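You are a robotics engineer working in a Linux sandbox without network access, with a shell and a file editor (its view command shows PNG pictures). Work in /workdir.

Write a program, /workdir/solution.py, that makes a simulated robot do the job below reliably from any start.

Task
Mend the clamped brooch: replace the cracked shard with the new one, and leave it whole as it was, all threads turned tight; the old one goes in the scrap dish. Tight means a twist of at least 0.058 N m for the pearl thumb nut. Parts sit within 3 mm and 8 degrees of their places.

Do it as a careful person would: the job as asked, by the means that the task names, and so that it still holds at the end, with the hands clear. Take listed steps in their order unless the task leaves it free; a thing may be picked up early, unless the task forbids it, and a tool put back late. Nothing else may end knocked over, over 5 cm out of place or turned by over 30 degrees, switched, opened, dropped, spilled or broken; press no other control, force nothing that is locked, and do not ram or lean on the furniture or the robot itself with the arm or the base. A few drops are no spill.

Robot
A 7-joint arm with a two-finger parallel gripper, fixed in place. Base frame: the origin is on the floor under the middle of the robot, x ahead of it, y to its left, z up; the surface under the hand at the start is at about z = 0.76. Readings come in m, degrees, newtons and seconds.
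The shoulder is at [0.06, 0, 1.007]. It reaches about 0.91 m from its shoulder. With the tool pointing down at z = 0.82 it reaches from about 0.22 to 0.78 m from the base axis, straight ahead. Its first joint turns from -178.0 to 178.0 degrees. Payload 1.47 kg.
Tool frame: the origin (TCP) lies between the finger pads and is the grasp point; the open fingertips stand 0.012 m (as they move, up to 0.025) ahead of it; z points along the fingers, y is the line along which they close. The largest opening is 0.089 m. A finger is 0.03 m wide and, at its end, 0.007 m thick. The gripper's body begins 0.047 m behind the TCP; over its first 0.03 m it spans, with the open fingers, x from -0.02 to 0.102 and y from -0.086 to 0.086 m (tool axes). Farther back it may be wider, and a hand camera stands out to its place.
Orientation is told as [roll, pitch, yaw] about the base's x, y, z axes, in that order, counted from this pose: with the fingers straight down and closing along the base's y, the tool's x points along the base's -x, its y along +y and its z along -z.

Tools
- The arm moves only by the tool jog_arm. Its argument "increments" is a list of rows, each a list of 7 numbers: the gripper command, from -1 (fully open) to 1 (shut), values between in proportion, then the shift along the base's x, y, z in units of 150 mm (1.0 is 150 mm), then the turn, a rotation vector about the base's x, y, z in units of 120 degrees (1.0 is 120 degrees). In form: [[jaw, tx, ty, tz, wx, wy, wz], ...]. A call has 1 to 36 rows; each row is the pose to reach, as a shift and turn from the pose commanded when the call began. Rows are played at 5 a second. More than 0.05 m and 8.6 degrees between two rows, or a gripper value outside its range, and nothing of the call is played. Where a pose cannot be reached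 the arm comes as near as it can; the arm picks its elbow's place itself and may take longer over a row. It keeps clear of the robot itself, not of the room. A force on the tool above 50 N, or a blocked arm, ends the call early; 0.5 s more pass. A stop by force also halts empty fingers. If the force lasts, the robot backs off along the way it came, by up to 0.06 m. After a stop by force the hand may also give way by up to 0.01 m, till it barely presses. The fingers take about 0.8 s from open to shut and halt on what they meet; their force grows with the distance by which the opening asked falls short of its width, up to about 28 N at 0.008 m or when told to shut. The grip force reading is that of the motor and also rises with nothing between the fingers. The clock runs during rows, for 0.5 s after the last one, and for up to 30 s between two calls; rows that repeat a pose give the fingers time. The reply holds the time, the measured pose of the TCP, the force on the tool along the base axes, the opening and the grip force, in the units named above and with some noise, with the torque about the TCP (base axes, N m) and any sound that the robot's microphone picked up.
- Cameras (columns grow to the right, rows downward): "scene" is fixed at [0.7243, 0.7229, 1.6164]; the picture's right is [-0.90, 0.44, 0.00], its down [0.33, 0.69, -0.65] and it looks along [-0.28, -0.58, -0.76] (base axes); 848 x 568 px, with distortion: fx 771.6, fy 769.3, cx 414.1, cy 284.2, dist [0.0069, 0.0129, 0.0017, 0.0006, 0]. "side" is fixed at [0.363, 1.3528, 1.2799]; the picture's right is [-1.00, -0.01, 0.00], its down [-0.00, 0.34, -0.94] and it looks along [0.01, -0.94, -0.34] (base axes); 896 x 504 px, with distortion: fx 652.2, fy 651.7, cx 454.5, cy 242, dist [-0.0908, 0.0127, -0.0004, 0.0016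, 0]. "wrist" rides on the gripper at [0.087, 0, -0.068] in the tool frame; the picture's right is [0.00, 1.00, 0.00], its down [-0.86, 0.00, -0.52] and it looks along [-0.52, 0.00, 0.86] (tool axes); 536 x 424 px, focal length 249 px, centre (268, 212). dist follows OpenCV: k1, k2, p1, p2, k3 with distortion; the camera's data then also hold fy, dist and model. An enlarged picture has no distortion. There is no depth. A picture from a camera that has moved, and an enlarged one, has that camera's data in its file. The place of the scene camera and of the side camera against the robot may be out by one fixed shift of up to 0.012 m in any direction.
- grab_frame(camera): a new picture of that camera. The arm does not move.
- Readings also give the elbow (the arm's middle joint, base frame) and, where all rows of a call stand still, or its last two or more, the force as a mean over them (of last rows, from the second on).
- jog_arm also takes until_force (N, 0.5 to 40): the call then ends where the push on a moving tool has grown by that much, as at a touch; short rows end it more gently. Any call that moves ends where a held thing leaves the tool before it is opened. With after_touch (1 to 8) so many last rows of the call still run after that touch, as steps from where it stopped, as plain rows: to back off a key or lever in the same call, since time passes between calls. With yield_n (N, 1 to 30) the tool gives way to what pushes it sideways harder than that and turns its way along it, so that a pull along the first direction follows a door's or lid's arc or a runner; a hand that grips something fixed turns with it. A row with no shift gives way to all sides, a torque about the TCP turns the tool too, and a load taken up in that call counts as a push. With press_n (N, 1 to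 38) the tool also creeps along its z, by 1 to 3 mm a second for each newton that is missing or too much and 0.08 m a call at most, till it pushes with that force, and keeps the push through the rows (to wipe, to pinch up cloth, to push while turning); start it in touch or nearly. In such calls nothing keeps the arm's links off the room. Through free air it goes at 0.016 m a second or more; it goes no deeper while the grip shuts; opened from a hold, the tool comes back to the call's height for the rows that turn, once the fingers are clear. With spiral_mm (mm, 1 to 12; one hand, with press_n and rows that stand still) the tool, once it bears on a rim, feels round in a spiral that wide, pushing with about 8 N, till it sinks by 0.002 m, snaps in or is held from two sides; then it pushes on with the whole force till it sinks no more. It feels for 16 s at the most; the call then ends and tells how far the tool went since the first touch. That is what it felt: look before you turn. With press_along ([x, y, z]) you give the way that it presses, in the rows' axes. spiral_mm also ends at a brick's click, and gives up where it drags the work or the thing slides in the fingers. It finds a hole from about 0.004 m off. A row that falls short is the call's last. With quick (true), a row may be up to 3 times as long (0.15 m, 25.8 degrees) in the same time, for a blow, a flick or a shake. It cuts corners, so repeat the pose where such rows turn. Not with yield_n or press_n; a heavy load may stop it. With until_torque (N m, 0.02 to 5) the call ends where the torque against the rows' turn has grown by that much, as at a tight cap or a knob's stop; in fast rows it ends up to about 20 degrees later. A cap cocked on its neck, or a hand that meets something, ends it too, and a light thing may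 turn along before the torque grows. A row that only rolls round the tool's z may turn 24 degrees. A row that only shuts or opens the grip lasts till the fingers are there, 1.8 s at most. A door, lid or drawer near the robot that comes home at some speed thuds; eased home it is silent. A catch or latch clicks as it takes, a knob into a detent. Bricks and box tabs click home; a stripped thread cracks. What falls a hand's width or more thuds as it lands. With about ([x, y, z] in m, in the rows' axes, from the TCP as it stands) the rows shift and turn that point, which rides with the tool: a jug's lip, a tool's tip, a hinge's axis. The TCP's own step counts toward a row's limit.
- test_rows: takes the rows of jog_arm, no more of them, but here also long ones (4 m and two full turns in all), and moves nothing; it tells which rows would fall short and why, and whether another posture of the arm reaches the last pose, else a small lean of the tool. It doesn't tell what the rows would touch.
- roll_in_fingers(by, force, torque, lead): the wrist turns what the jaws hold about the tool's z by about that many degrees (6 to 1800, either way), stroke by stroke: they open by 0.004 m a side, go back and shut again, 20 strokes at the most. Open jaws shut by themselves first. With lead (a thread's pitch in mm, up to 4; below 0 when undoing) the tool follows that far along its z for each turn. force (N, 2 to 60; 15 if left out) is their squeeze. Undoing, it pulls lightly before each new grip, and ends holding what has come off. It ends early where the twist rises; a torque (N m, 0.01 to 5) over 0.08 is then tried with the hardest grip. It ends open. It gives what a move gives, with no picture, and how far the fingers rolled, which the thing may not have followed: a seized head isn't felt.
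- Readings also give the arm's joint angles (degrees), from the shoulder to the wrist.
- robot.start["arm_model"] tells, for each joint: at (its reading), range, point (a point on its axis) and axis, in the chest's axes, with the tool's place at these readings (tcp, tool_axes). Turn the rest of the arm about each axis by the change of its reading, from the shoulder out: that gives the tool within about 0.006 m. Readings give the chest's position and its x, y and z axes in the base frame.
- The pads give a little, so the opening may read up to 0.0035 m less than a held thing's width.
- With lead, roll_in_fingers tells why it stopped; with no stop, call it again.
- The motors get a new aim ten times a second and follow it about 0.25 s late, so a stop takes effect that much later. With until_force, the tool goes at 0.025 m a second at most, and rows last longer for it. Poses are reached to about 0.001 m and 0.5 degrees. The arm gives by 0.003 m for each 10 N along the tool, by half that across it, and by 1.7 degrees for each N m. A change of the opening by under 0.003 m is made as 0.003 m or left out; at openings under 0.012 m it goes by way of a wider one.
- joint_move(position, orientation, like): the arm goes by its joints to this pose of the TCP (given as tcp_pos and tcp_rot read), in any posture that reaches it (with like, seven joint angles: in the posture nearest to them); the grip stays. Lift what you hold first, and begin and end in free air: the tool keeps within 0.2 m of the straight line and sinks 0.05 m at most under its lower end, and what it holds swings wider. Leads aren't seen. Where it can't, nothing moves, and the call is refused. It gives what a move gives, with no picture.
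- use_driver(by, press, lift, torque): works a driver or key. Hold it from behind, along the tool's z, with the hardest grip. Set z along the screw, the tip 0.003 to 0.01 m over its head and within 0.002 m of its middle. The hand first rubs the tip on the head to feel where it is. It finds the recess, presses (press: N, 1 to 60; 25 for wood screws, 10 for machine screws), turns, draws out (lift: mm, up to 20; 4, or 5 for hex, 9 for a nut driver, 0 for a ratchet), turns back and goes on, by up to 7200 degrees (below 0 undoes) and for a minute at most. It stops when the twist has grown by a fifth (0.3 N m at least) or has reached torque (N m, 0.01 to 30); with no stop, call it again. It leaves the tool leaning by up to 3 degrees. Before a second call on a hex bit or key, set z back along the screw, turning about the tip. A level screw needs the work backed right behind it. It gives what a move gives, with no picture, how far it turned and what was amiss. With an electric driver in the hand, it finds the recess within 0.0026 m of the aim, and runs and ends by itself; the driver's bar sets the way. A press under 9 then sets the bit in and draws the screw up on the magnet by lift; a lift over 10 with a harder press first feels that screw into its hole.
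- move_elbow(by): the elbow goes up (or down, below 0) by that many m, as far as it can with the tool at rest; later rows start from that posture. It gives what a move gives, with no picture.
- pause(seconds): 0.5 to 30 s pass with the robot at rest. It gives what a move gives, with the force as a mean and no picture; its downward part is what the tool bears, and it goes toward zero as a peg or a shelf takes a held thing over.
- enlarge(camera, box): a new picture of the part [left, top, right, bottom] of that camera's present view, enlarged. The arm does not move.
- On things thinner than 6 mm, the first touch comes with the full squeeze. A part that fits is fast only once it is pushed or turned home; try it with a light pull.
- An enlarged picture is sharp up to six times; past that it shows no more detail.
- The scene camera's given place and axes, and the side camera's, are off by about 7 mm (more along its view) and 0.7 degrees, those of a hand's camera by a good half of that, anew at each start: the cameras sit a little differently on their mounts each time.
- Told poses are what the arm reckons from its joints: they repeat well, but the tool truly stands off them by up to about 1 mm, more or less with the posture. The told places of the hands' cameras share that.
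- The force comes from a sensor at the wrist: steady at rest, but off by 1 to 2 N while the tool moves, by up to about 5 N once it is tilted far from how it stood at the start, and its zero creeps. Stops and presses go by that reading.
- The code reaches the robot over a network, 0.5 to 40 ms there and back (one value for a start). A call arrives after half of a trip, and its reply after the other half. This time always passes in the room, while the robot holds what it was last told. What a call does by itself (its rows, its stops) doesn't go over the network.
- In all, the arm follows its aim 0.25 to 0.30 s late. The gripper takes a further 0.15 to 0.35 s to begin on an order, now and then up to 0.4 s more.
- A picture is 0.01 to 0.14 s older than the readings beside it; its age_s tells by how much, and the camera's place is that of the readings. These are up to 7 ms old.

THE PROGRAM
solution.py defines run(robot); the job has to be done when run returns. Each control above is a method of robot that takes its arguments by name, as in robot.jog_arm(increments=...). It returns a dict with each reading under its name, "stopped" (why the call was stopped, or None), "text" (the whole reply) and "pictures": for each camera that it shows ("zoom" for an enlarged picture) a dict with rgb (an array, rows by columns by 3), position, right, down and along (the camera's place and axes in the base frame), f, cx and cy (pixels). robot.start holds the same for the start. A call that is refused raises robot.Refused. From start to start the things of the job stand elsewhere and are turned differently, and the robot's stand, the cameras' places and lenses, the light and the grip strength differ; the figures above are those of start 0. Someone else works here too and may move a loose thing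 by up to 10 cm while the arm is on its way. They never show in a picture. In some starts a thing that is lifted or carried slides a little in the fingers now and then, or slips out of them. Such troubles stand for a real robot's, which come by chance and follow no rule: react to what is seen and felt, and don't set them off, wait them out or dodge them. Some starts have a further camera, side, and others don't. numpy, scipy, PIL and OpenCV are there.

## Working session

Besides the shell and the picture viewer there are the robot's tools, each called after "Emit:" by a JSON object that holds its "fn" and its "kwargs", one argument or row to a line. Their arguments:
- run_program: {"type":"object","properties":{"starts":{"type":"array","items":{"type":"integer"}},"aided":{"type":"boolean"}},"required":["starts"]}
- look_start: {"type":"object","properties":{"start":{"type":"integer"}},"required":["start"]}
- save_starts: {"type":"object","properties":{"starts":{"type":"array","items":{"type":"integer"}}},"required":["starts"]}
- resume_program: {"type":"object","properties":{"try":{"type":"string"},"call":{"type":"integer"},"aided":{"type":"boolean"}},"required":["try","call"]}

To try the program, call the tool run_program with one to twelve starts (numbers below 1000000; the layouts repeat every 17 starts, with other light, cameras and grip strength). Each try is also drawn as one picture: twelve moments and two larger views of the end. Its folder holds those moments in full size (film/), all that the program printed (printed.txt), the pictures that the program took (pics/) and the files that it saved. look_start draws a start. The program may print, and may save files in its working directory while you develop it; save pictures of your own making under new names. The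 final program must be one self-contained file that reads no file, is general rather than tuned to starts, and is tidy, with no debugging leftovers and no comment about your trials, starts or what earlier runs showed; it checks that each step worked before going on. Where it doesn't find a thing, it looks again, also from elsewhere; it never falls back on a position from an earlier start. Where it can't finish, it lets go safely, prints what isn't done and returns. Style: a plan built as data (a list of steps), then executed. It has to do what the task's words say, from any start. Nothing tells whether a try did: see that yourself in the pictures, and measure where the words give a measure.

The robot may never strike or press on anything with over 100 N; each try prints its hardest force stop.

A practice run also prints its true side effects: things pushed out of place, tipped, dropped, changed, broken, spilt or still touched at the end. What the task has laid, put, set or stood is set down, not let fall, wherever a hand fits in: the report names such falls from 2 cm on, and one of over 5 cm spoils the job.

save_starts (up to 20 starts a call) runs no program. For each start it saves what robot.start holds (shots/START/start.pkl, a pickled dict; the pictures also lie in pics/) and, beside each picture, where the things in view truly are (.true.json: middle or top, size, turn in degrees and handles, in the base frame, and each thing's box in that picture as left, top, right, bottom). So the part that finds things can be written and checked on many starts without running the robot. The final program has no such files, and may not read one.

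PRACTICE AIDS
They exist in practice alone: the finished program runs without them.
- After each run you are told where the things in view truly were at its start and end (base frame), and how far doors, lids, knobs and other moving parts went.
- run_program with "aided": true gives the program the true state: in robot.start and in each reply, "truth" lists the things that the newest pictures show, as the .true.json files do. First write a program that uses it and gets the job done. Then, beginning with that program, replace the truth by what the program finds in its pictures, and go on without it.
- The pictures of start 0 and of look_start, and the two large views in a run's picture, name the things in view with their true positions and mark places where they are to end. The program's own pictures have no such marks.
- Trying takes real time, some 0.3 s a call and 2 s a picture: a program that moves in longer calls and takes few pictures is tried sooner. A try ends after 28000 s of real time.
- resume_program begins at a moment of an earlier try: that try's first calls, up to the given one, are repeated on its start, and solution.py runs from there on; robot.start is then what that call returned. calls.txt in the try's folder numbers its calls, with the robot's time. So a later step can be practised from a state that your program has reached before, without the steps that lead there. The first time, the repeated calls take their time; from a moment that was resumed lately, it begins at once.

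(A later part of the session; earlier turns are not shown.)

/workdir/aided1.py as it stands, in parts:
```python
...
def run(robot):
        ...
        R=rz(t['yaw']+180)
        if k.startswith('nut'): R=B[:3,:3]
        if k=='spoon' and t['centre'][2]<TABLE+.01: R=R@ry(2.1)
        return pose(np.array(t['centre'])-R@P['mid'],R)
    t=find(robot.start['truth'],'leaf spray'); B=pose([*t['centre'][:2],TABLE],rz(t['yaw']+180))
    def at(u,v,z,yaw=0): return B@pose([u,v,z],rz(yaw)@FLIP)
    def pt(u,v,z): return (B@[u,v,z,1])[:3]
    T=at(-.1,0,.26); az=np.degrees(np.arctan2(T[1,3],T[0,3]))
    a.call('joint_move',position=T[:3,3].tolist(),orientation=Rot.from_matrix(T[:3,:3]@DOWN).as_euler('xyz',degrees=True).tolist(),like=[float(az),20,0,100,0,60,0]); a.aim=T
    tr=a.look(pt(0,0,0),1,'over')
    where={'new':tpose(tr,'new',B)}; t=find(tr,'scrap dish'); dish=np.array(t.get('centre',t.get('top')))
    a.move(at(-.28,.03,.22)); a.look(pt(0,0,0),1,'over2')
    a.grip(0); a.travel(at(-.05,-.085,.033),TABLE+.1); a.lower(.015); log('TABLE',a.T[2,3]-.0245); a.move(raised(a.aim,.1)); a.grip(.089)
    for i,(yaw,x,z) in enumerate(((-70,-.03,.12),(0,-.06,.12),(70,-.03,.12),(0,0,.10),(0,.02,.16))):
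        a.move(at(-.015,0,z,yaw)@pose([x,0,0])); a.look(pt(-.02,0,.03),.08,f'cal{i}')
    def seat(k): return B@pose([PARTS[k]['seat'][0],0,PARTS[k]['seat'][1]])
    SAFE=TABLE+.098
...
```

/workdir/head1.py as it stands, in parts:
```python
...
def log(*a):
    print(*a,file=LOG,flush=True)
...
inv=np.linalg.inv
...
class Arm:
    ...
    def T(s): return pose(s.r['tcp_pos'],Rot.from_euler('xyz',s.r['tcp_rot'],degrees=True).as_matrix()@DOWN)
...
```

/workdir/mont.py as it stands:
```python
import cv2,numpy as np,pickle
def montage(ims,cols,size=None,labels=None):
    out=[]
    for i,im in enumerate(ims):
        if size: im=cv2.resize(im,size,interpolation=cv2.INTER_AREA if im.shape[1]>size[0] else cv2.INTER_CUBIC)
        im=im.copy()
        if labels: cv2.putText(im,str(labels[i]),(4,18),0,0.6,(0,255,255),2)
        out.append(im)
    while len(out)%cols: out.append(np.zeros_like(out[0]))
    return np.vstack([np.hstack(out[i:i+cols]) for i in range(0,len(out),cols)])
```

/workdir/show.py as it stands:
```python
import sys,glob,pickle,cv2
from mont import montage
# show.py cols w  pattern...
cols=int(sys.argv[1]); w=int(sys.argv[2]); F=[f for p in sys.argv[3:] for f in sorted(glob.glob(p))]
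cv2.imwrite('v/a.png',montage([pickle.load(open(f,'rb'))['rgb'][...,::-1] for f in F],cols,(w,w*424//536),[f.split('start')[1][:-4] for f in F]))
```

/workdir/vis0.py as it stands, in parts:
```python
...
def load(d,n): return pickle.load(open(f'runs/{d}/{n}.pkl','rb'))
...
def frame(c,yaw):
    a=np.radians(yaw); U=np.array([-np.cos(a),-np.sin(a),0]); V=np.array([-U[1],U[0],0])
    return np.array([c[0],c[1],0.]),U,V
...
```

View /workdir/v/a.png

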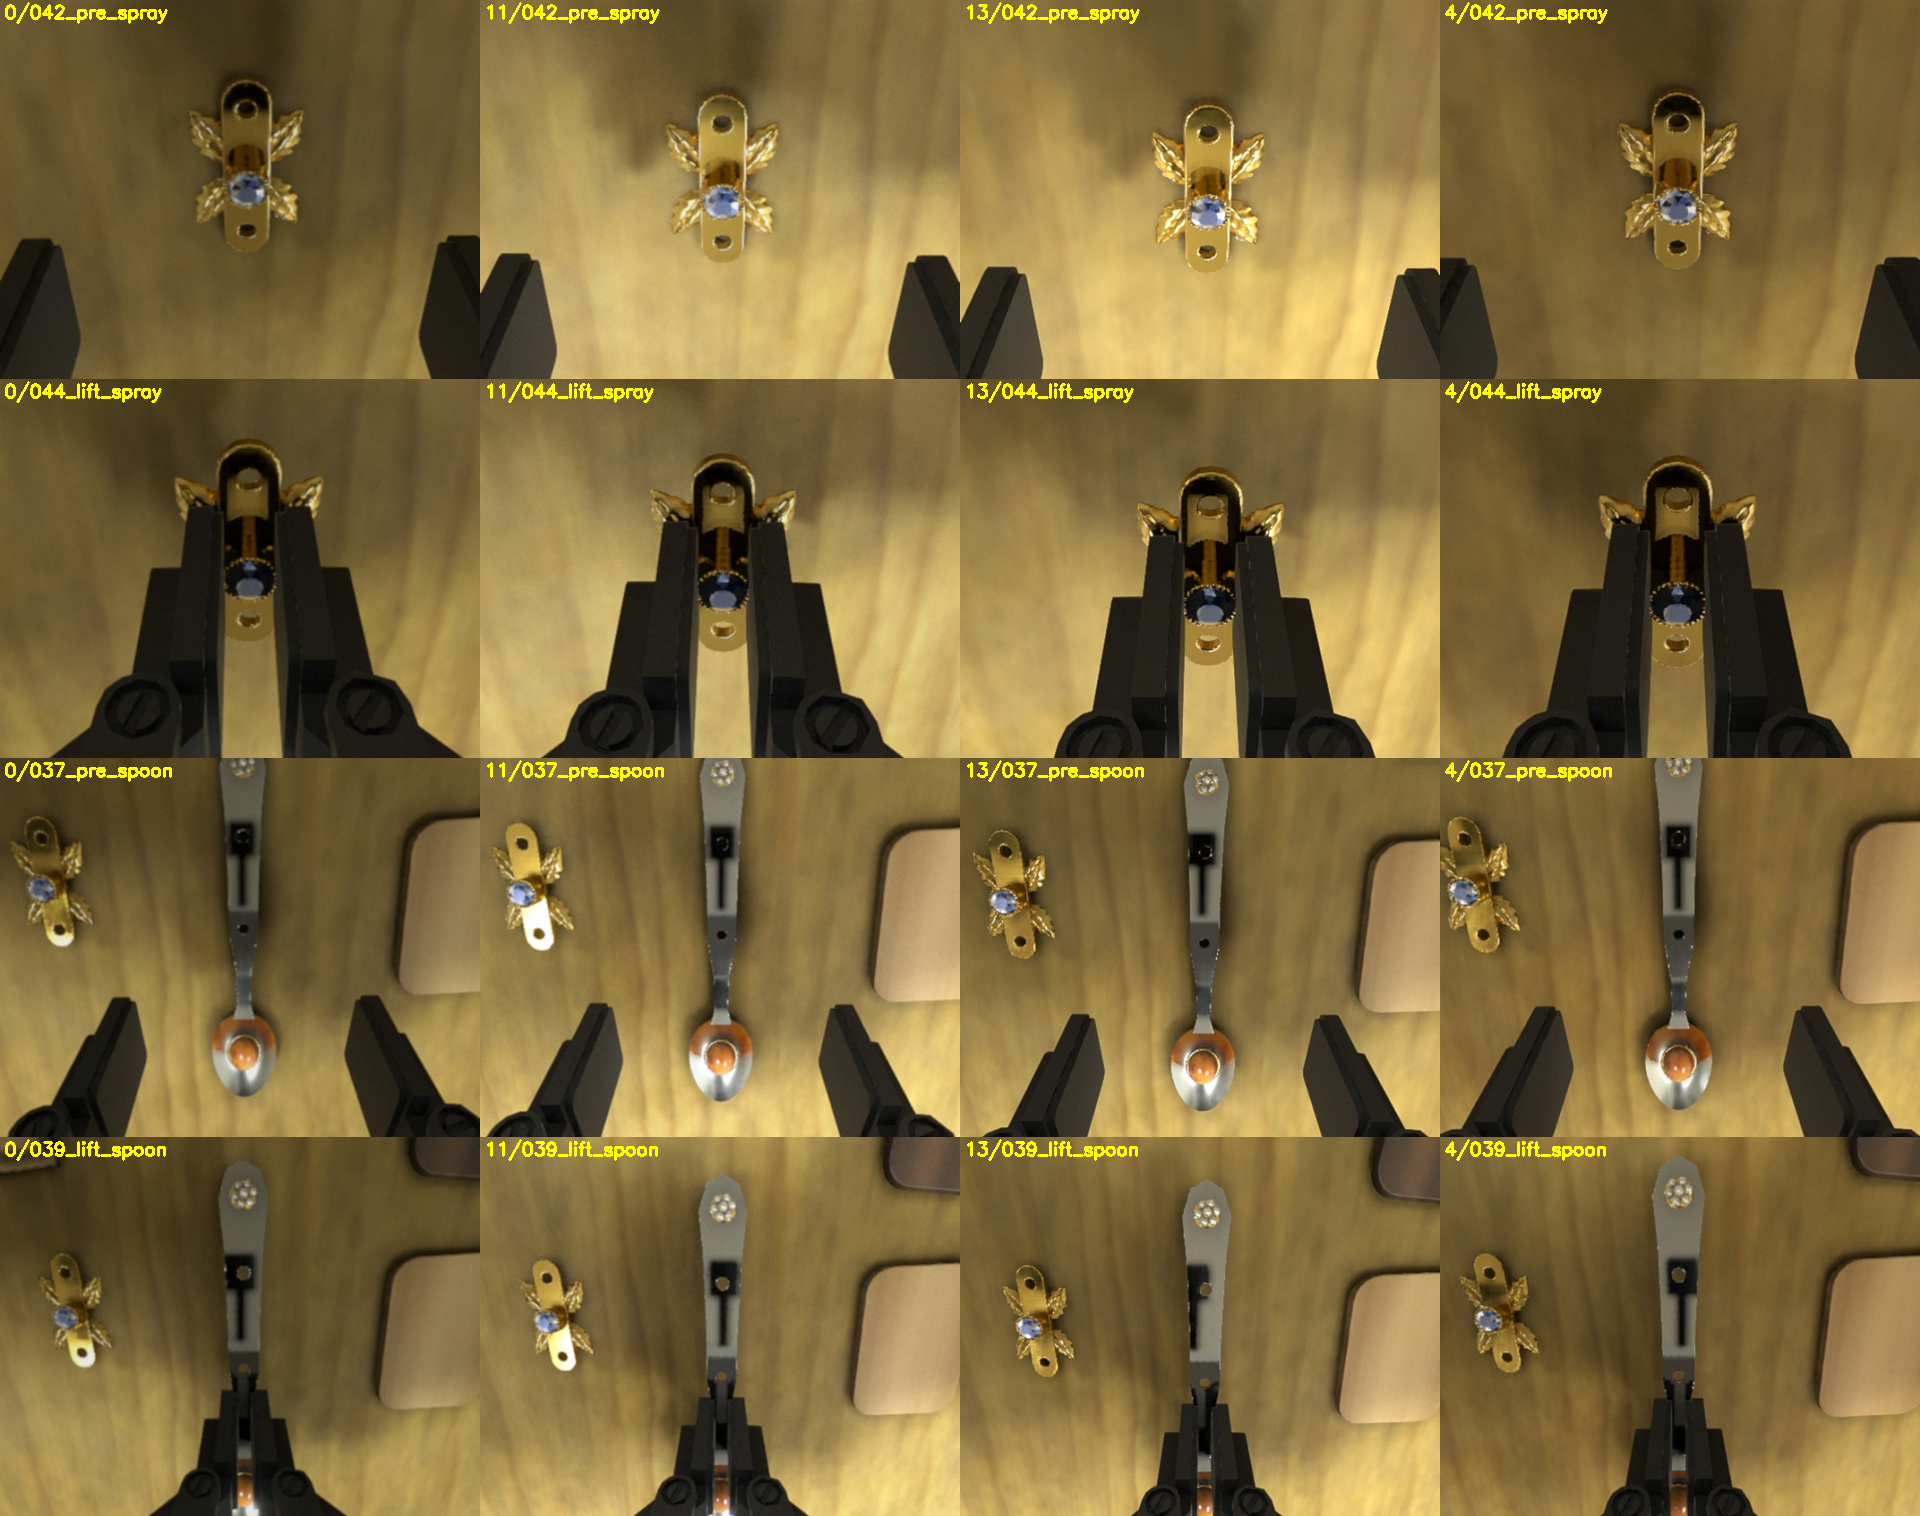

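```bash
cd /workdir && python3 show.py 4 480 'runs/020_start0/00[1-7]*' 'runs/020_start0/057*' 'runs/020_start13/02[4589]*' 'runs/020_start13/03[0125]*'
```

```text
(no output)
```

View /workdir/v/a.png

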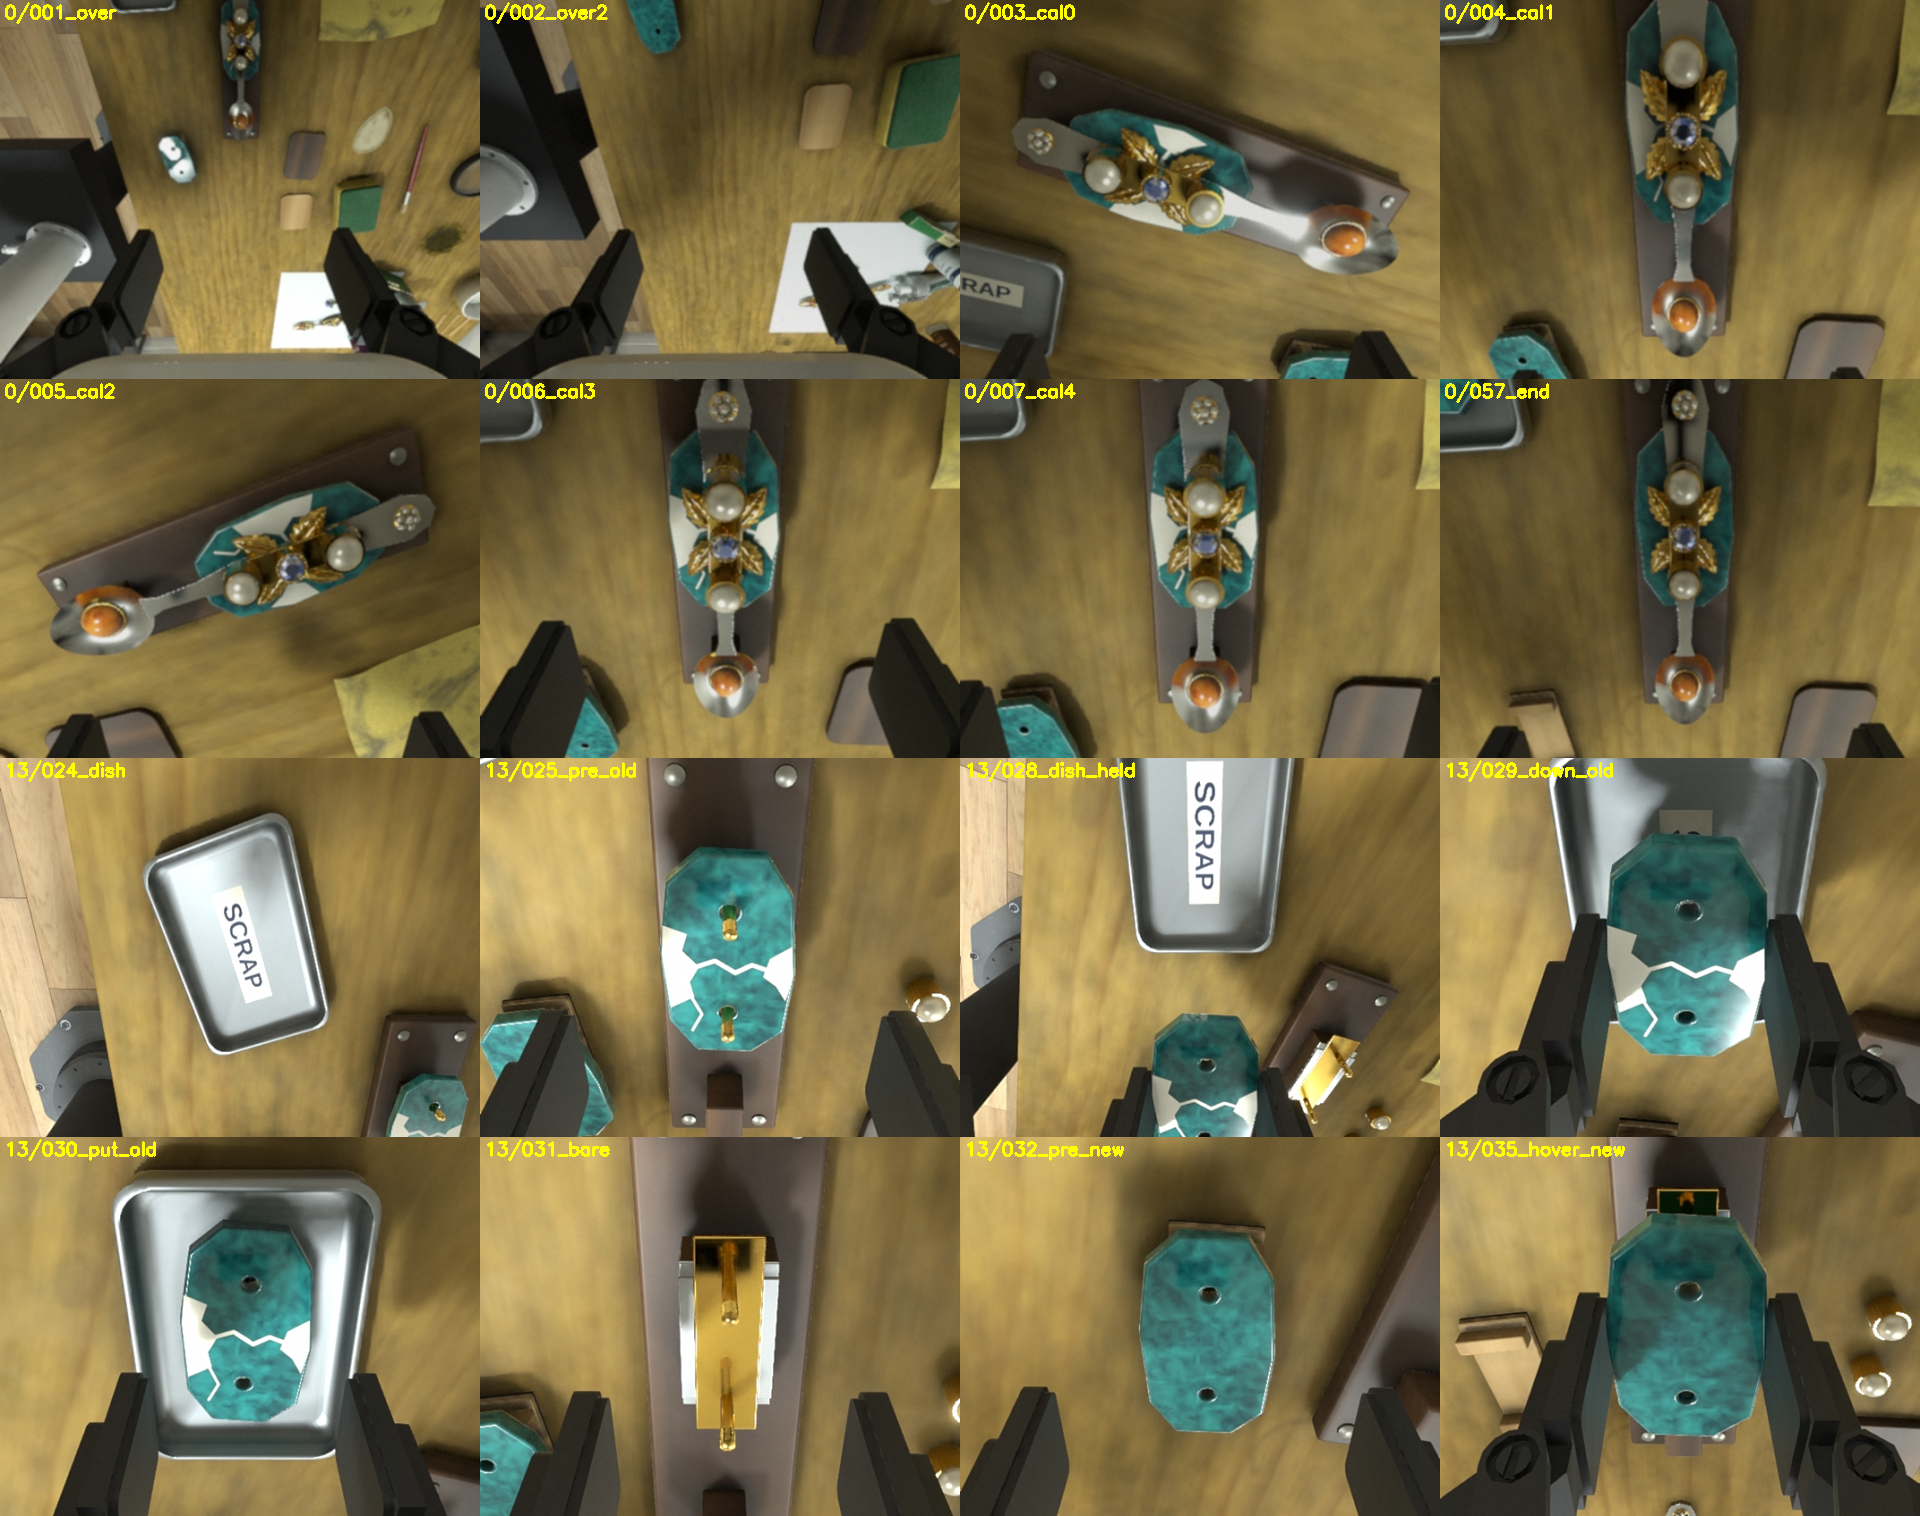

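```bash
cd /workdir && mkdir -p src && cat > src/a_head.py <<'EOF'
"""Mend the clamped brooch: take it apart, scrap the cracked shard, rebuild it with the new one.

Poses are 4x4 matrices in the base frame. The brooch and its parts share one frame: the origin
lies midway between the studs (for a nut, on its axis) on the underside, x runs along the studs
away from the spoon's bowl, and z points up. Shapes are given in millimetres.
"""
import math
from dataclasses import dataclass

import cv2
import numpy as np
from numpy.linalg import inv, norm
from scipy.spatial.transform import Rotation

MM = 0.001


# ---------------------------------------------------------------- poses

def pose(x=0.0, y=0.0, z=0.0, yaw=0.0, pitch=0.0, roll=0.0):
    matrix = np.eye(4)
    matrix[:3, :3] = Rotation.from_euler("xyz", [roll, pitch, yaw], degrees=True).as_matrix()
    matrix[:3, 3] = x, y, z
    return matrix


def nudge(step):
    """The pose for three shifts in millimetres and a rotation vector in degrees."""
    matrix = pose(*np.multiply(step[:3], MM))
    matrix[:3, :3] = Rotation.from_rotvec(step[3:], degrees=True).as_matrix()
    return matrix


def step_between(a, b):
    """The inverse of nudge: the step that leads from pose a to pose b, in the axes of a."""
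    change = inv(a) @ b
    turn = Rotation.from_matrix(change[:3, :3]).as_rotvec(degrees=True)
    return np.r_[change[:3, 3] / MM, turn]


def raised(matrix, height):
    return pose(z=height) @ matrix


def yaw_of(matrix):
    return math.degrees(math.atan2(matrix[1, 0], matrix[0, 0]))


def apply(matrix, points):
    return np.asarray(points) @ matrix[:3, :3].T + matrix[:3, 3]


def apart(a, b):
    """The horizontal distance between two poses."""
    return norm(a[:2, 3] - b[:2, 3])


def finger_reach(gap):
    """How far the fingertips stand ahead of the TCP at this opening."""
    return MM * np.interp(gap / MM, [0, 8, 23, 30, 45, 60, 89],
                          [24.5, 25.1, 25.4, 24.9, 23.5, 21.1, 12.3])


EOF
cat > src/c_vision.py <<'EOF'
# ---------------------------------------------------------------- pictures

WRIST_MOUNT = np.array([[0.0, -0.856, -0.517, 0.0868],
                        [1.0, 0.0, 0.0, 0.0],
                        [0.0, -0.517, 0.856, -0.068],
                        [0.0, 0.0, 0.0, 1.0]])


def ramp(value, low, high):
    return np.clip((value - low) / (high - low), 0, 1)


def colour_map(rgb, colour):
    """How well each pixel shows the named colour, from 0 to 1."""
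    red, green, blue = np.moveaxis(np.log(rgb + 8), -1, 0)
    warm, yellow = red - green, green - blue
    if colour == "teal":
        return ramp(warm, -0.1, -0.35) * ramp(yellow, 0.45, 0.25)
    if colour == "blue":
        return ramp(yellow, 0.05, -0.15) * ramp(warm, -0.5, -0.3)
    if colour == "amber":
        return ramp(warm, 0.35, 0.55)
    if colour == "grey":
        return ramp(yellow, 0.4, 0.25) * ramp(abs(warm), 0.35, 0.2)
    return ramp(yellow, 0.25, 0.4) * ramp(warm, -0.1, 0.0)


def gradients(rgb):
    lab = cv2.cvtColor(rgb / 255, cv2.COLOR_RGB2Lab) * np.float32([1, 1.5, 1.5])
    return [cv2.Scharr(lab, cv2.CV_32F, dx, 1 - dx) / 32 for dx in (1, 0)]


def sample(image, pixels):
    pixels = np.float32(np.clip(pixels, -1e4, 1e4))
    return cv2.remap(image, pixels[..., 0], pixels[..., 1], cv2.INTER_LINEAR)


class View:
    """A picture with its camera. Wrist pictures also know the tool's place and the fingers' gap."""

    def __init__(self, picture, tcp=None, gap=None, mount_error=np.zeros(6)):
        self.rgb = cv2.GaussianBlur(np.float32(picture["rgb"]), (0, 0), 0.8)
        self.gradients = gradients(self.rgb)
        self.focal = np.array([picture["f"], picture.get("fy", picture["f"])])
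        self.centre = np.array([picture["cx"], picture["cy"]]) - 0.5
        self.distortion = picture.get("dist")
        self.told = pose(*picture["position"])
        axes = np.transpose([picture["right"], picture["down"], picture["along"]])
        self.told[:3, :3] = Rotation.from_matrix(axes).as_matrix()
        self.gap = gap
        if tcp is not None:
            self.tool = self.told @ inv(WRIST_MOUNT)
            self.tool[:3, 3] = tcp
            self.told[:3, 3] = apply(self.tool, WRIST_MOUNT[:3, 3])
        self.correct(mount_error)

    def correct(self, mount_error):
        self.camera = self.told @ nudge(mount_error)
        self.clear = np.zeros(self.rgb.shape[:2], np.float32)
        self.clear[2:-2, 2:-2] = 1
        if self.gap is not None:
            for block in hand_blocks(self.gap):
                corners = np.int32(self.project(apply(self.tool, block)))
                cv2.fillConvexPoly(self.clear, cv2.convexHull(corners), 0)

    def project(self, points, camera=None):
        seen = apply(inv(self.camera if camera is None else camera), points)
        flat = seen[..., :2] / np.maximum(seen[..., 2:], 1e-3)
        if self.distortion is not None:
            k1, k2, p1, p2 = self.distortion[:4]
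            r2 = np.minimum((flat ** 2).sum(-1, keepdims=True), 1.0)
            flat = (flat * (1 + k1 * r2 + k2 * r2 ** 2) + r2 * [p2, p1]
                    + 2 * flat * (flat @ [p2, p1])[..., None])
        return flat * self.focal + self.centre

    def pixels_per_mm(self, point):
        return self.focal[0] * MM / norm(point - self.camera[:3, 3])

    def from_above(self, xs, ys, z):
        """The picture and its clear part, laid out on a level plane."""
        pixels = self.project(np.stack([*np.meshgrid(xs, ys), np.full((len(ys), len(xs)), z)], -1))
        shrink = self.pixels_per_mm([xs.mean(), ys.mean(), z]) * (xs[1] - xs[0]) / MM
        rgb = cv2.GaussianBlur(self.rgb, (0, 0), 0.4 * shrink) if shrink > 1.5 else self.rgb
        return sample(rgb, pixels), sample(self.clear, pixels)


def hand_blocks(gap):
    """Boxes, in the tool frame, that cover the fingers and the gripper's body."""
    inner, tip = gap / 2 - 0.0005, finger_reach(gap)
    spans = [((-0.02, 0.036), (-0.09, 0.09), (-0.06, -0.047))]
    for side in (-1, 1):
        spans += [((-0.016, 0.016), (side * inner, side * (inner + 0.009)), (tip - 0.04, tip + 0.001)),
                  ((-0.014, 0.014), (side * inner, side * (inner + 0.016)), (tip - 0.05, tip - 0.014)),
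                  ((-0.016, 0.016), (side * (inner + 0.002), side * 0.07), (-0.06, tip - 0.04))]
    return [np.stack(np.meshgrid(*span), -1).reshape(-1, 3) for span in spans]


# ---------------------------------------------------------------- matching shapes

def edge_matches(view, shape, place, reach):
    """Seek each visible edge point of the shape within `reach` mm across its edge.

    Returns the points in the shape's frame, the pixels found, the edges' normals and weights.
    """
    points, tangents = shape.edges_seen_from(apply(inv(place), view.camera[:3, 3]))
    pixels = view.project(apply(place, points))
    seen = sample(view.clear, pixels[None])[0] > 0.99
    points, tangents, pixels = points[seen], tangents[seen], pixels[seen]
    if not seen.any():
        return points, pixels, pixels, np.zeros(0)
    along = view.project(apply(place, points + tangents * MM)) - pixels
    normals = along[:, ::-1] * [1, -1] / norm(along, axis=1, keepdims=True)
    span = max(1.5, reach * view.pixels_per_mm(place[:3, 3]))
    offsets = np.linspace(-span - 0.5, span + 0.5, 2 * math.ceil(2 * span) + 3)
    probes = pixels[:, None] + offsets[:, None] * normals[:, None]
    gx, gy = (sample(gradient, probes) for gradient in view.gradients)
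    nx, ny = normals.T[:, :, None, None]
    strength = np.sqrt(np.maximum(((gx * nx + gy * ny) ** 2 - (gx * ny - gy * nx) ** 2).sum(-1), 0))
    before, here, after = strength[:, :-2], strength[:, 1:-1], strength[:, 2:]
    weight = ramp(here, 0.5, 2.5) * (here >= before) * (here > after)
    merit = weight * here ** 0.3 * np.exp(-(offsets[1:-1] / span) ** 2)
    best = np.arange(len(points)), merit.argmax(1)
    bend = np.maximum(2 * here[best] - before[best] - after[best], 1e-6)
    fraction = np.clip((after[best] - before[best]) / (2 * bend), -0.5, 0.5)
    offset = offsets[1:-1][best[1]] + fraction * (offsets[1] - offsets[0])
    return points, pixels + offset[:, None] * normals, normals, weight[best]


def align(views, shape, place, freedom, reaches=(3, 2, 1.2, 0.8, 0.6), mount_error=None):
    """Fit the shape's pose, and the camera mount's error if one is given, to the pictures' edges.

    `freedom` is how far each of the six parts of a nudge, and then of the error, is likely to go.
    Returns the pose, the mount's error and the share of the visible edges that were matched.
    """
    freedom = np.array(freedom, float)
    free = np.flatnonzero(freedom)
    values = np.r_[np.zeros(6), np.zeros(6) if mount_error is None else mount_error]

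    def misses(values, matches):
        result = []
        for view, (points, found, normals, _) in zip(views, matches):
            camera = None if mount_error is None else view.told @ nudge(values[6:])
            pixels = view.project(apply(place @ nudge(values[:6]), points), camera)
            result.append(((pixels - found) * normals).sum(1) / view.pixels_per_mm(place[:3, 3]))
        return np.concatenate(result)

    for reach in reaches:
        matches = [edge_matches(view, shape, place @ nudge(values[:6]), reach) for view in views]
        weights = np.concatenate([match[3] for match in matches])
        if len(weights) < 12:
            return place, values[6:], 0.0
        slopes = np.transpose([misses(values + 0.01 * np.eye(12)[i], matches) for i in free])
        slopes = (slopes - misses(values, matches)[:, None]) / 0.01
        for _ in range(4):
            miss = misses(values, matches)
            trust = weights / (1 + (miss / (0.3 * reach)) ** 2) / 0.5 ** 2
            prior = freedom[free] ** -2
            values[free] -= np.linalg.solve(slopes.T * trust @ slopes + np.diag(prior),
                                            slopes.T @ (trust * miss) + prior * values[free])
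        if mount_error is not None:
            for view in views:
                view.correct(values[6:])
    tolerance = max(0.4, 0.8 / min(view.pixels_per_mm(place[:3, 3]) for view in views))
    matched = weights * np.exp(-(misses(values, matches) / tolerance) ** 2 / 2)
    return place @ nudge(values[:6]), values[6:], matched.mean()


def colour_match(view, shape, place):
    """How well the visible parts of the shape show their colours, from 0 to 1."""
    shares = []
    for colour, points in shape.colours:
        pixels = view.project(apply(place, points))[None]
        seen = sample(view.clear, pixels)[0] > 0.99
        if seen.any():
            shares.append(colour_map(sample(view.rgb, pixels)[0][seen], colour).mean())
    return float(np.mean(shares)) if shares else 0.0


def candidates(view, shape, around, radius, yaws, cell, count):
    """The likeliest poses of the shape within `radius` of a pose, turned by one of `yaws`."""
    half, border = math.ceil(radius / cell), math.ceil(shape.radius / cell) + 2
    steps = np.arange(-half - border, half + border + 1) * cell
    xs, ys = around[0, 3] + steps, around[1, 3] + steps
    level = pose(z=-around[2, 3]) @ pose(yaw=-yaw_of(around)) @ pose(*-around[:2, 3]) @ around
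    points, tangents = shape.edges_seen_from(np.array([0, 0, 9.0]))
    keep = slice(None, None, max(1, len(points) // 120))
    layer = max(cell, 1.5 * MM)
    maps = {}

    def evidence(z, kind):
        key = round(z / layer), kind
        if key not in maps:
            rgb, clear = view.from_above(xs, ys, around[2, 3] + key[0] * layer)
            clear = cv2.erode(np.float32(clear > 0.99), np.ones((3, 3)))
            if kind == "edge":
                gx, gy = gradients(rgb)
                field = np.stack([(gx * gx - gy * gy).sum(-1), 2 * (gx * gy).sum(-1)])
                field *= clear / (norm(field, axis=0) + 3.0 ** 2)
                maps[key] = [cv2.GaussianBlur(part, (0, 0), 0.7) for part in field]
            else:
                maps[key] = [colour_map(rgb, kind) * clear]
        return maps[key]

    best = np.full((2 * half + 1, 2 * half + 1), -9, np.float32)
    best_yaw = np.zeros_like(best)
    for yaw in yaws:
        turned = pose(yaw=yaw_of(around) + yaw) @ level
        spots, lines = apply(turned, points[keep]), apply(turned, tangents[keep])
        angles = 2 * np.arctan2(lines[:, 0], -lines[:, 1])
        terms = [(spot, "edge", np.array([math.cos(angle), math.sin(angle)]) / len(spots))
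                 for spot, angle in zip(spots, angles)]
        for colour, patch in shape.colours:
            share = 0.5 / len(patch) / len(shape.colours)
            terms += [(spot, colour, [share]) for spot in apply(turned, patch)]
        score = np.zeros_like(best)
        for (x, y, z), kind, shares in terms:
            row, column = border + round(y / cell), border + round(x / cell)
            for part, share in zip(evidence(z, kind), shares):
                cv2.scaleAdd(part[row:row + len(best), column:column + len(best)], share, score, score)
        best_yaw[score > best] = yaw
        best = np.maximum(best, score)
    result = []
    for _ in range(count):
        row, column = np.unravel_index(best.argmax(), best.shape)
        spot = pose(xs[border + column], ys[border + row], around[2, 3],
                    yaw_of(around) + best_yaw[row, column])
        result.append((float(best[row, column]), spot @ level))
        cv2.circle(best, (int(column), int(row)), max(3, round(0.006 / cell)), -9, -1)
    return result


EOF
cat > src/b_shapes.py <<'EOF'
# ---------------------------------------------------------------- shapes

def edge(corners, z, closed=True, wall=False):
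    """Points along a level outline as rows of place, direction and the way that its wall faces.

    A wall's foot is seen only from the side that it faces; the outline then runs anticlockwise.
    """
    corners = np.array(corners, float)
    if closed:
        corners = np.vstack([corners, corners[:1]])
    sides = np.diff(corners, axis=0)
    ends = np.cumsum(norm(sides, axis=1))
    count = max(3, round(ends[-1] / 1.2))
    lengths = (np.arange(count) + 0.5) * ends[-1] / count
    side = np.searchsorted(ends, lengths)
    along = sides[side] / norm(sides[side], axis=1, keepdims=True)
    points = corners[side + 1] - along * (ends[side] - lengths)[:, None]
    zero = np.zeros(count)
    facing = np.c_[along[:, 1], -along[:, 0], zero] if wall else np.c_[zero, zero, zero + 1]
    return np.c_[points * MM, zero + z * MM, along, zero, facing]


def oval(x, y, length, width=None):
    angles = np.linspace(0, 2 * np.pi, 48, endpoint=False)
    return np.c_[x + length / 2 * np.cos(angles), y + (width or length) / 2 * np.sin(angles)]


def rounded_box(x, length, width, radius):
    circle = oval(0, 0, 2 * radius)
    return circle + np.sign(circle.round(9)) * [length / 2 - radius, width / 2 - radius] + [x, 0]


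def mirrored(profile):
    """The anticlockwise outline of a thing that is alike on both sides of its x axis."""
    return [(x, -y) for x, y in profile] + [(x, y) for x, y in profile[::-1] if y]


def patch(colour, spots, z):
    return colour, np.c_[spots, np.full(len(spots), z)] * MM


class Shape:
    """What a thing looks like: edges, domes (centre, radius, lowest visible z) and colours."""

    def __init__(self, edges, colours=(), domes=()):
        self.edges, self.colours, self.domes = np.vstack(edges), colours, domes
        reaches = [norm(points[:, :2], axis=1).max() for _, points in colours]
        self.radius = max([norm(self.edges[:, :2], axis=1).max(), *reaches])

    def edges_seen_from(self, eye):
        sight = eye - self.edges[:, :3]
        rows = self.edges[(sight * self.edges[:, 6:]).sum(1) > 0.15 * norm(sight, axis=1), :6]
        for centre, radius, lowest in self.domes:
            centre = np.multiply(centre, MM)
            sight = (eye - centre) / norm(eye - centre)
            first = np.cross(sight, [0.6, 0.8, 0])
            angles = np.linspace(0, 2 * np.pi, 36, endpoint=False)[:, None]
            out = (np.cos(angles) * first + np.sin(angles) * np.cross(sight, first)) / norm(first)
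            rim = np.c_[centre + radius * MM * out, np.cross(sight, out)]
            rows = np.vstack([rows, rim[rim[:, 2] > lowest * MM]])
        return rows[:, :3], rows[:, 3:]


SHARD_OUTLINE = [(-38.1, -8.8), (-28.6, -19.8), (-3.5, -21.7), (25.3, -18.6), (38.2, -10.3),
                 (38.4, 9.6), (30.3, 19), (6.5, 21.9), (-23.5, 19.6), (-37.1, 10.4)]
BROOCH = Shape([edge(SHARD_OUTLINE, 36.9)])


EOF
cat > dev.py <<'EOF'
import pickle,glob,json,time,sys
exec(open('src/a_head.py').read()+open('src/b_shapes.py').read()+open('src/c_vision.py').read())
from mont import montage
def ld(f): return pickle.load(open(f,'rb'))
def mk(f,e=np.zeros(6)):
    p=ld(f); v=View(p,p['T'][:3,3],p['gap'],e); v.truth=p.get('truth'); v.name=f; v.raw=p['rgb']; return v
def tpose(v,name,mid,near=None):
    L=[t for t in v.truth if t['name']==name and 'centre' in t] or [t for t in v.truth if t['name']==name]
    if not L: return None
    if near is not None: L.sort(key=lambda t:norm(np.array(t['centre'])-near))
    t=L[0]; return pose(*t.get('centre',t.get('top')),t['yaw']+180)@pose(*-np.array(mid))
def draw(v,shape,place,im=None,scale=1,col=(255,0,255)):
    if im is None:
        im=cv2.resize(v.raw[...,::-1],None,fx=scale,fy=scale,interpolation=cv2.INTER_CUBIC)
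        m=cv2.resize(v.clear,None,fx=scale,fy=scale)<.5; im[m]=im[m]//2+np.uint8([0,0,50])
    P,_=shape.edges_seen_from(apply(inv(place),v.camera[:3,3]))
    for x,y in (v.project(apply(place,P))+.5)*scale-.5:
        if 0<=x<im.shape[1]-1 and 0<=y<im.shape[0]-1: im[round(y),round(x)]=col; 
        if scale>=1.5 and 0<=x<im.shape[1]-2 and 0<=y<im.shape[0]-2: im[round(y):round(y)+2,round(x):round(x)+2]=col
    return im
def rect(v,place,z,ur,vr,res):
    u=np.arange(ur[0],ur[1],res); w=np.arange(vr[1],vr[0],-res)
    G=np.stack([*np.meshgrid(u,w),np.full((len(w),len(u)),z)],-1)*MM
    q=v.project(apply(place,G)); return sample(np.float32(v.raw),q),sample(v.clear,q)
def gridlines(im,ur,vr,res,step=10):
    im=np.ascontiguousarray(np.clip(im,0,255).astype(np.uint8)); o=im.copy()
    for u in range(int(np.ceil(ur[0]/step))*step,ur[1],step):
        x=int(round((u-ur[0])/res)); cv2.line(o,(x,0),(x,9999),(255,0,255),1); cv2.putText(im,str(u),(x+2,12),0,0.45,(255,255,255),1)
    for v in range(int(np.ceil(vr[0]/step))*step,vr[1],step):
        y=int(round((vr[1]-v)/res)); cv2.line(o,(0,y),(9999,y),(255,0,255),1); cv2.putText(im,str(v),(0,y-2),0,0.45,(255,255,255),1)
    return cv2.addWeighted(im,.7,o,.3,0)
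FULL=[f'runs/020_start{s}' for s in (0,4,11,13)]
np.set_printoptions(suppress=True,precision=2,linewidth=170)
EOF
cat > t1.py <<'EOF'
from dev import *
CAL={}
for d in FULL:
    V=[mk(f) for f in sorted(glob.glob(d+'/*cal*.pkl'))]
    B0=tpose(V[1],'leaf spray',[0,0,0]); B0[2,3]=.76
    print(ld(V[0].name)['has_tcp'],[(ld(v.name)['position']-v.told[:3,3])*1000 for v in V[:3]])
    t=time.time()
    B,e,s=align(V,BROOCH,B0,[5,5,0,0,0,5,3,3,6,.6,.6,.6],(8,6,4,3,2,1.5,1,.8,.6,.6),np.zeros(6))
    print(d,step_between(B0,B),e,s,time.time()-t); CAL[d]=(B,e)
pickle.dump(CAL,open('CAL.pkl','wb'))
cv2.imwrite('v/a.png',montage([draw(v,BROOCH,B) for v in V]+[draw(mk(d+'/054_lift_nutA.pkl',e),BROOCH,B)],3))
EOF
export OMP_NUM_THREADS=1 OPENBLAS_NUM_THREADS=1; python3 t1.py
```

```text
False [array([-0.7 ,  1.02, -0.03]), array([-0.16,  0.5 ,  0.21]), array([-0.13,  0.79,  0.16])]
runs/020_start0 [-0.87 -0.23  0.    0.    0.   -0.66] [-1.29  0.06 -4.49 -0.68 -0.12  0.6 ] 0.6268797692819941 0.14309120178222656
False [array([0.91, 0.5 , 0.34]), array([0.65, 0.14, 0.18]), array([1.34, 0.14, 0.13])]
runs/020_start4 [-0.79 -0.25  0.    0.    0.   -0.59] [-1.23 -0.64  2.63  0.16  0.78  0.18] 0.6621554746925181 0.14728689193725586
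False [array([ 0.28, -0.45, -0.01]), array([ 0.51, -0.88,  0.05]), array([ 0.89, -0.59,  0.21])]
runs/020_start11 [ 0.73  0.58  0.    0.    0.   -0.65] [ 0.61 -3.55 -5.79 -0.51 -0.3  -0.1 ] 0.6324351512595457 0.12172150611877441
False [array([-0.95, -0.47,  0.02]), array([-0.38, -0.91,  0.19]), array([-0.32, -0.6 ,  0.08])]
runs/020_start13 [0.2  2.45 0.   0.   0.   0.29] [-4.03  1.9   0.27  1.7   0.07 -0.59] 0.4412262683739313 0.12620210647583008
```

View /workdir/v/a.png

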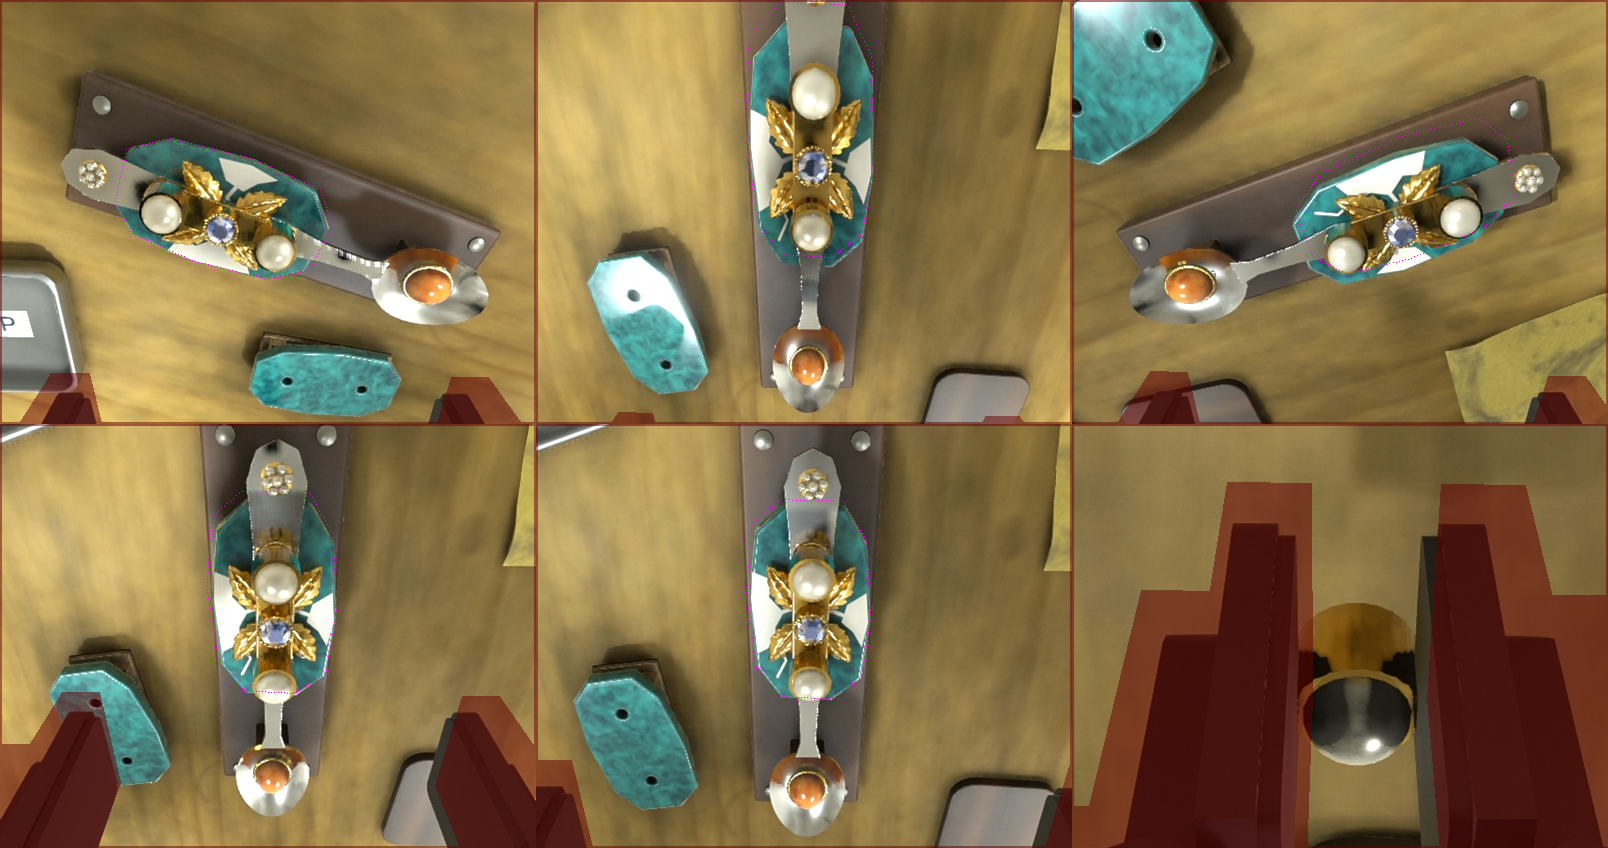

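```bash
cd /workdir && cat > t2.py <<'EOF'
from dev import *
for d in FULL:
    F=sorted(glob.glob(d+'/*.pkl')); D=[];A=[];W=[];PP=[]
    for f in F:
        p=ld(f); ax=np.transpose([p['right'],p['down'],p['along']]); R=Rotation.from_matrix(ax).as_matrix()@WRIST_MOUNT[:3,:3].T
        D.append((p['position']-p['T'][:3,3])*1000); A.append(np.c_[np.eye(3),R]); PP.append(p['T'][:3,3])
        W.append(Rotation.from_matrix(p['T'][:3,:3].T@R).as_rotvec(degrees=True))
    x=np.linalg.lstsq(np.vstack(A),np.concatenate(D),rcond=None)[0]; r=(np.concatenate(D)-np.vstack(A)@x).reshape(-1,3)
    print(d,x,r.std(0),np.mean(W,0),np.std(W,0)); 
    if d.endswith('t0'): print(r[:24].T); print(p['position'],p['right'],p['down'],p['age_s'] if 'age_s' in p else p.keys())
EOF
python3 t2.py; cat start0/pics/000_wrist.json
```

```text
runs/020_start0 [ -0.21   0.83   0.34  86.47  -0.1  -67.91] [0.15 0.15 0.2 ] [-0.07 -0.04  0.04] [0.04 0.03 0.03]
[[-0.07  0.19 -0.14  0.15 -0.2   0.05  0.14 -0.11 -0.14  0.24 -0.04 -0.06  0.43 -0.05  0.1  -0.09 -0.15  0.15 -0.18  0.33 -0.37 -0.12  0.18 -0.13]
 [-0.14 -0.17  0.21 -0.01  0.17 -0.02  0.15 -0.23 -0.15  0.06 -0.14  0.26  0.31 -0.08  0.21 -0.16  0.06 -0.21 -0.04 -0.05  0.26  0.04  0.02 -0.  ]
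 [-0.13 -0.03 -0.27 -0.04 -0.09 -0.12  0.39  0.03 -0.17  0.11  0.2  -0.17  0.37  0.18 -0.2  -0.14 -0.26 -0.2  -0.09  0.02 -0.17 -0.13 -0.21  0.31]]
[0.45 0.41 0.98] [1.   0.   0.01] [-0.   -0.86  0.52] 0.03
runs/020_start4 [  1.04   0.42   0.37  86.61  -0.15 -67.99] [0.15 0.14 0.16] [-0.01 -0.07 -0.02] [0.04 0.03 0.03]
runs/020_start11 [  0.55  -0.49   0.42  86.5    0.17 -67.64] [0.16 0.16 0.17] [-0.04  0.07 -0.1 ] [0.03 0.04 0.03]
runs/020_start13 [ -0.51  -0.53   0.41  86.45   0.   -67.64] [0.17 0.13 0.17] [0.04 0.   0.03] [0.03 0.04 0.03]
{"position": [0.3023, 0.044, 1.1832], "right": [0.0013, 1.0, -0.0], "down": [0.856, -0.001, 0.517], "along": [0.517, -0.0006, -0.856], "f": 249.0, "cx": 268.0, "cy": 212.0, "age_s": 0.055}
```

```bash
cd /workdir && sed -i 's/0.0868\]/0.0865]/; s/0.856, -0.068\]/0.856, -0.0678]/' src/c_vision.py && cat >> src/c_vision.py <<'EOF'
def calibrate(views, sightings, brooch):
    """The brooch's pose and the wrist camera's mount error, from its apparent pose in each view."""
    marks = MM * np.array([[-90, 0, 35], [40, 20, 35], [40, -20, 35], [0, 0, 55]])
    targets = [view.project(apply(seen, marks)) for view, seen in zip(views, sightings)]

    def misses(values):
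        place = brooch @ pose(values[0] * MM, values[1] * MM, yaw=values[2])
        return np.concatenate([values[3:] / MOUNT_FREEDOM] + [
            (view.project(apply(place, marks), view.told @ nudge(values[3:])) - target).ravel() / 3
            for view, target in zip(views, targets)])

    values = least_squares(misses, np.zeros(9), loss="soft_l1").x
    brooch = brooch @ pose(values[0] * MM, values[1] * MM, yaw=values[2])
    for view in views:
        view.correct(values[3:])
    return align(views, BROOCH, brooch, FLAT + MOUNT_FREEDOM, (2, 1.5, 1, 0.8, 0.6, 0.6), values[3:])


EOF
sed -i 's/^from scipy.spatial.transform import Rotation/from scipy.optimize import least_squares\n&/' src/a_head.py
python3 - <<'EOF'
s=open('/workdir/src/c_vision.py').read()
s=s.replace('''1.0]])


def ramp''','''1.0]])
MOUNT_FREEDOM = (3, 3, 6, 0.6, 0.6, 0.6)
FLAT = (5, 5, 0, 0, 0, 8)


def ramp''',1)
open('/workdir/src/c_vision.py','w').write(s)
EOF
cat > t1.py <<'EOF'
from dev import *
CAL={}
for d in FULL:
    V=[mk(f) for f in sorted(glob.glob(d+'/*cal*.pkl'))]
    B0=tpose(V[1],'leaf spray',[0,0,0]); B0[2,3]=.76
    t=time.time()
    S=[align([v],BROOCH,candidates(v,BROOCH,B0,.015,range(-4,5,2),.001,1)[0][1],FLAT)[0] for v in V]
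    B,e,s=calibrate(V,S,B0)
    print(d,step_between(B0,B),e,s,time.time()-t); CAL[d]=(B,e)
pickle.dump(CAL,open('CAL.pkl','wb'))
EOF
cat > t2.py <<'EOF'
from dev import *
CAL=ld('CAL.pkl')
def avg(pats,z,ur,vr,res,dirs=FULL):
    S=0;W=0
    for d in dirs:
        B,e=CAL[d]
        for p in pats:
            for f in glob.glob(d+'/*'+p+'*.pkl'):
                im,m=rect(mk(f,e),B,z,ur,vr,res); S=S+im*m[...,None]; W=W+m[...,None]
    return gridlines(255*(S/(W+1e-6)/255)[...,::-1]**.8,ur,vr,res)
ims=[avg(['cal','on_spoon','pre_spoonX','bare','pre_old'],12,(-130,80),(-30,30),.11),avg(['on_spoon','019_pre_spoon'],39.3,(-130,80),(-30,30),.11)]
cv2.imwrite('v/a.png',np.vstack(ims))
EOF
export OMP_NUM_THREADS=1 OPENBLAS_NUM_THREADS=1; python3 t1.py; python3 t2.py
```

```text
runs/020_start0 [-0.83 -0.14  0.    0.    0.   -0.59] [-1.3   0.15 -4.7  -0.61 -0.14  0.58] 0.6305597981585801 0.2228107452392578
runs/020_start4 [-0.77 -0.22  0.    0.    0.   -0.56] [-1.26 -0.73  2.24  0.18  0.78  0.16] 0.6568863592828048 0.22186732292175293
runs/020_start11 [ 0.78  0.64  0.    0.    0.   -0.63] [ 0.68 -3.57 -6.09 -0.46 -0.33 -0.15] 0.6303356854211322 0.22380805015563965
runs/020_start13 [-0.42 -0.45  0.    0.    0.   -0.53] [-2.83 -4.09 -5.47  0.29  0.35 -0.23] 0.6441844413664257 0.21290254592895508
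```

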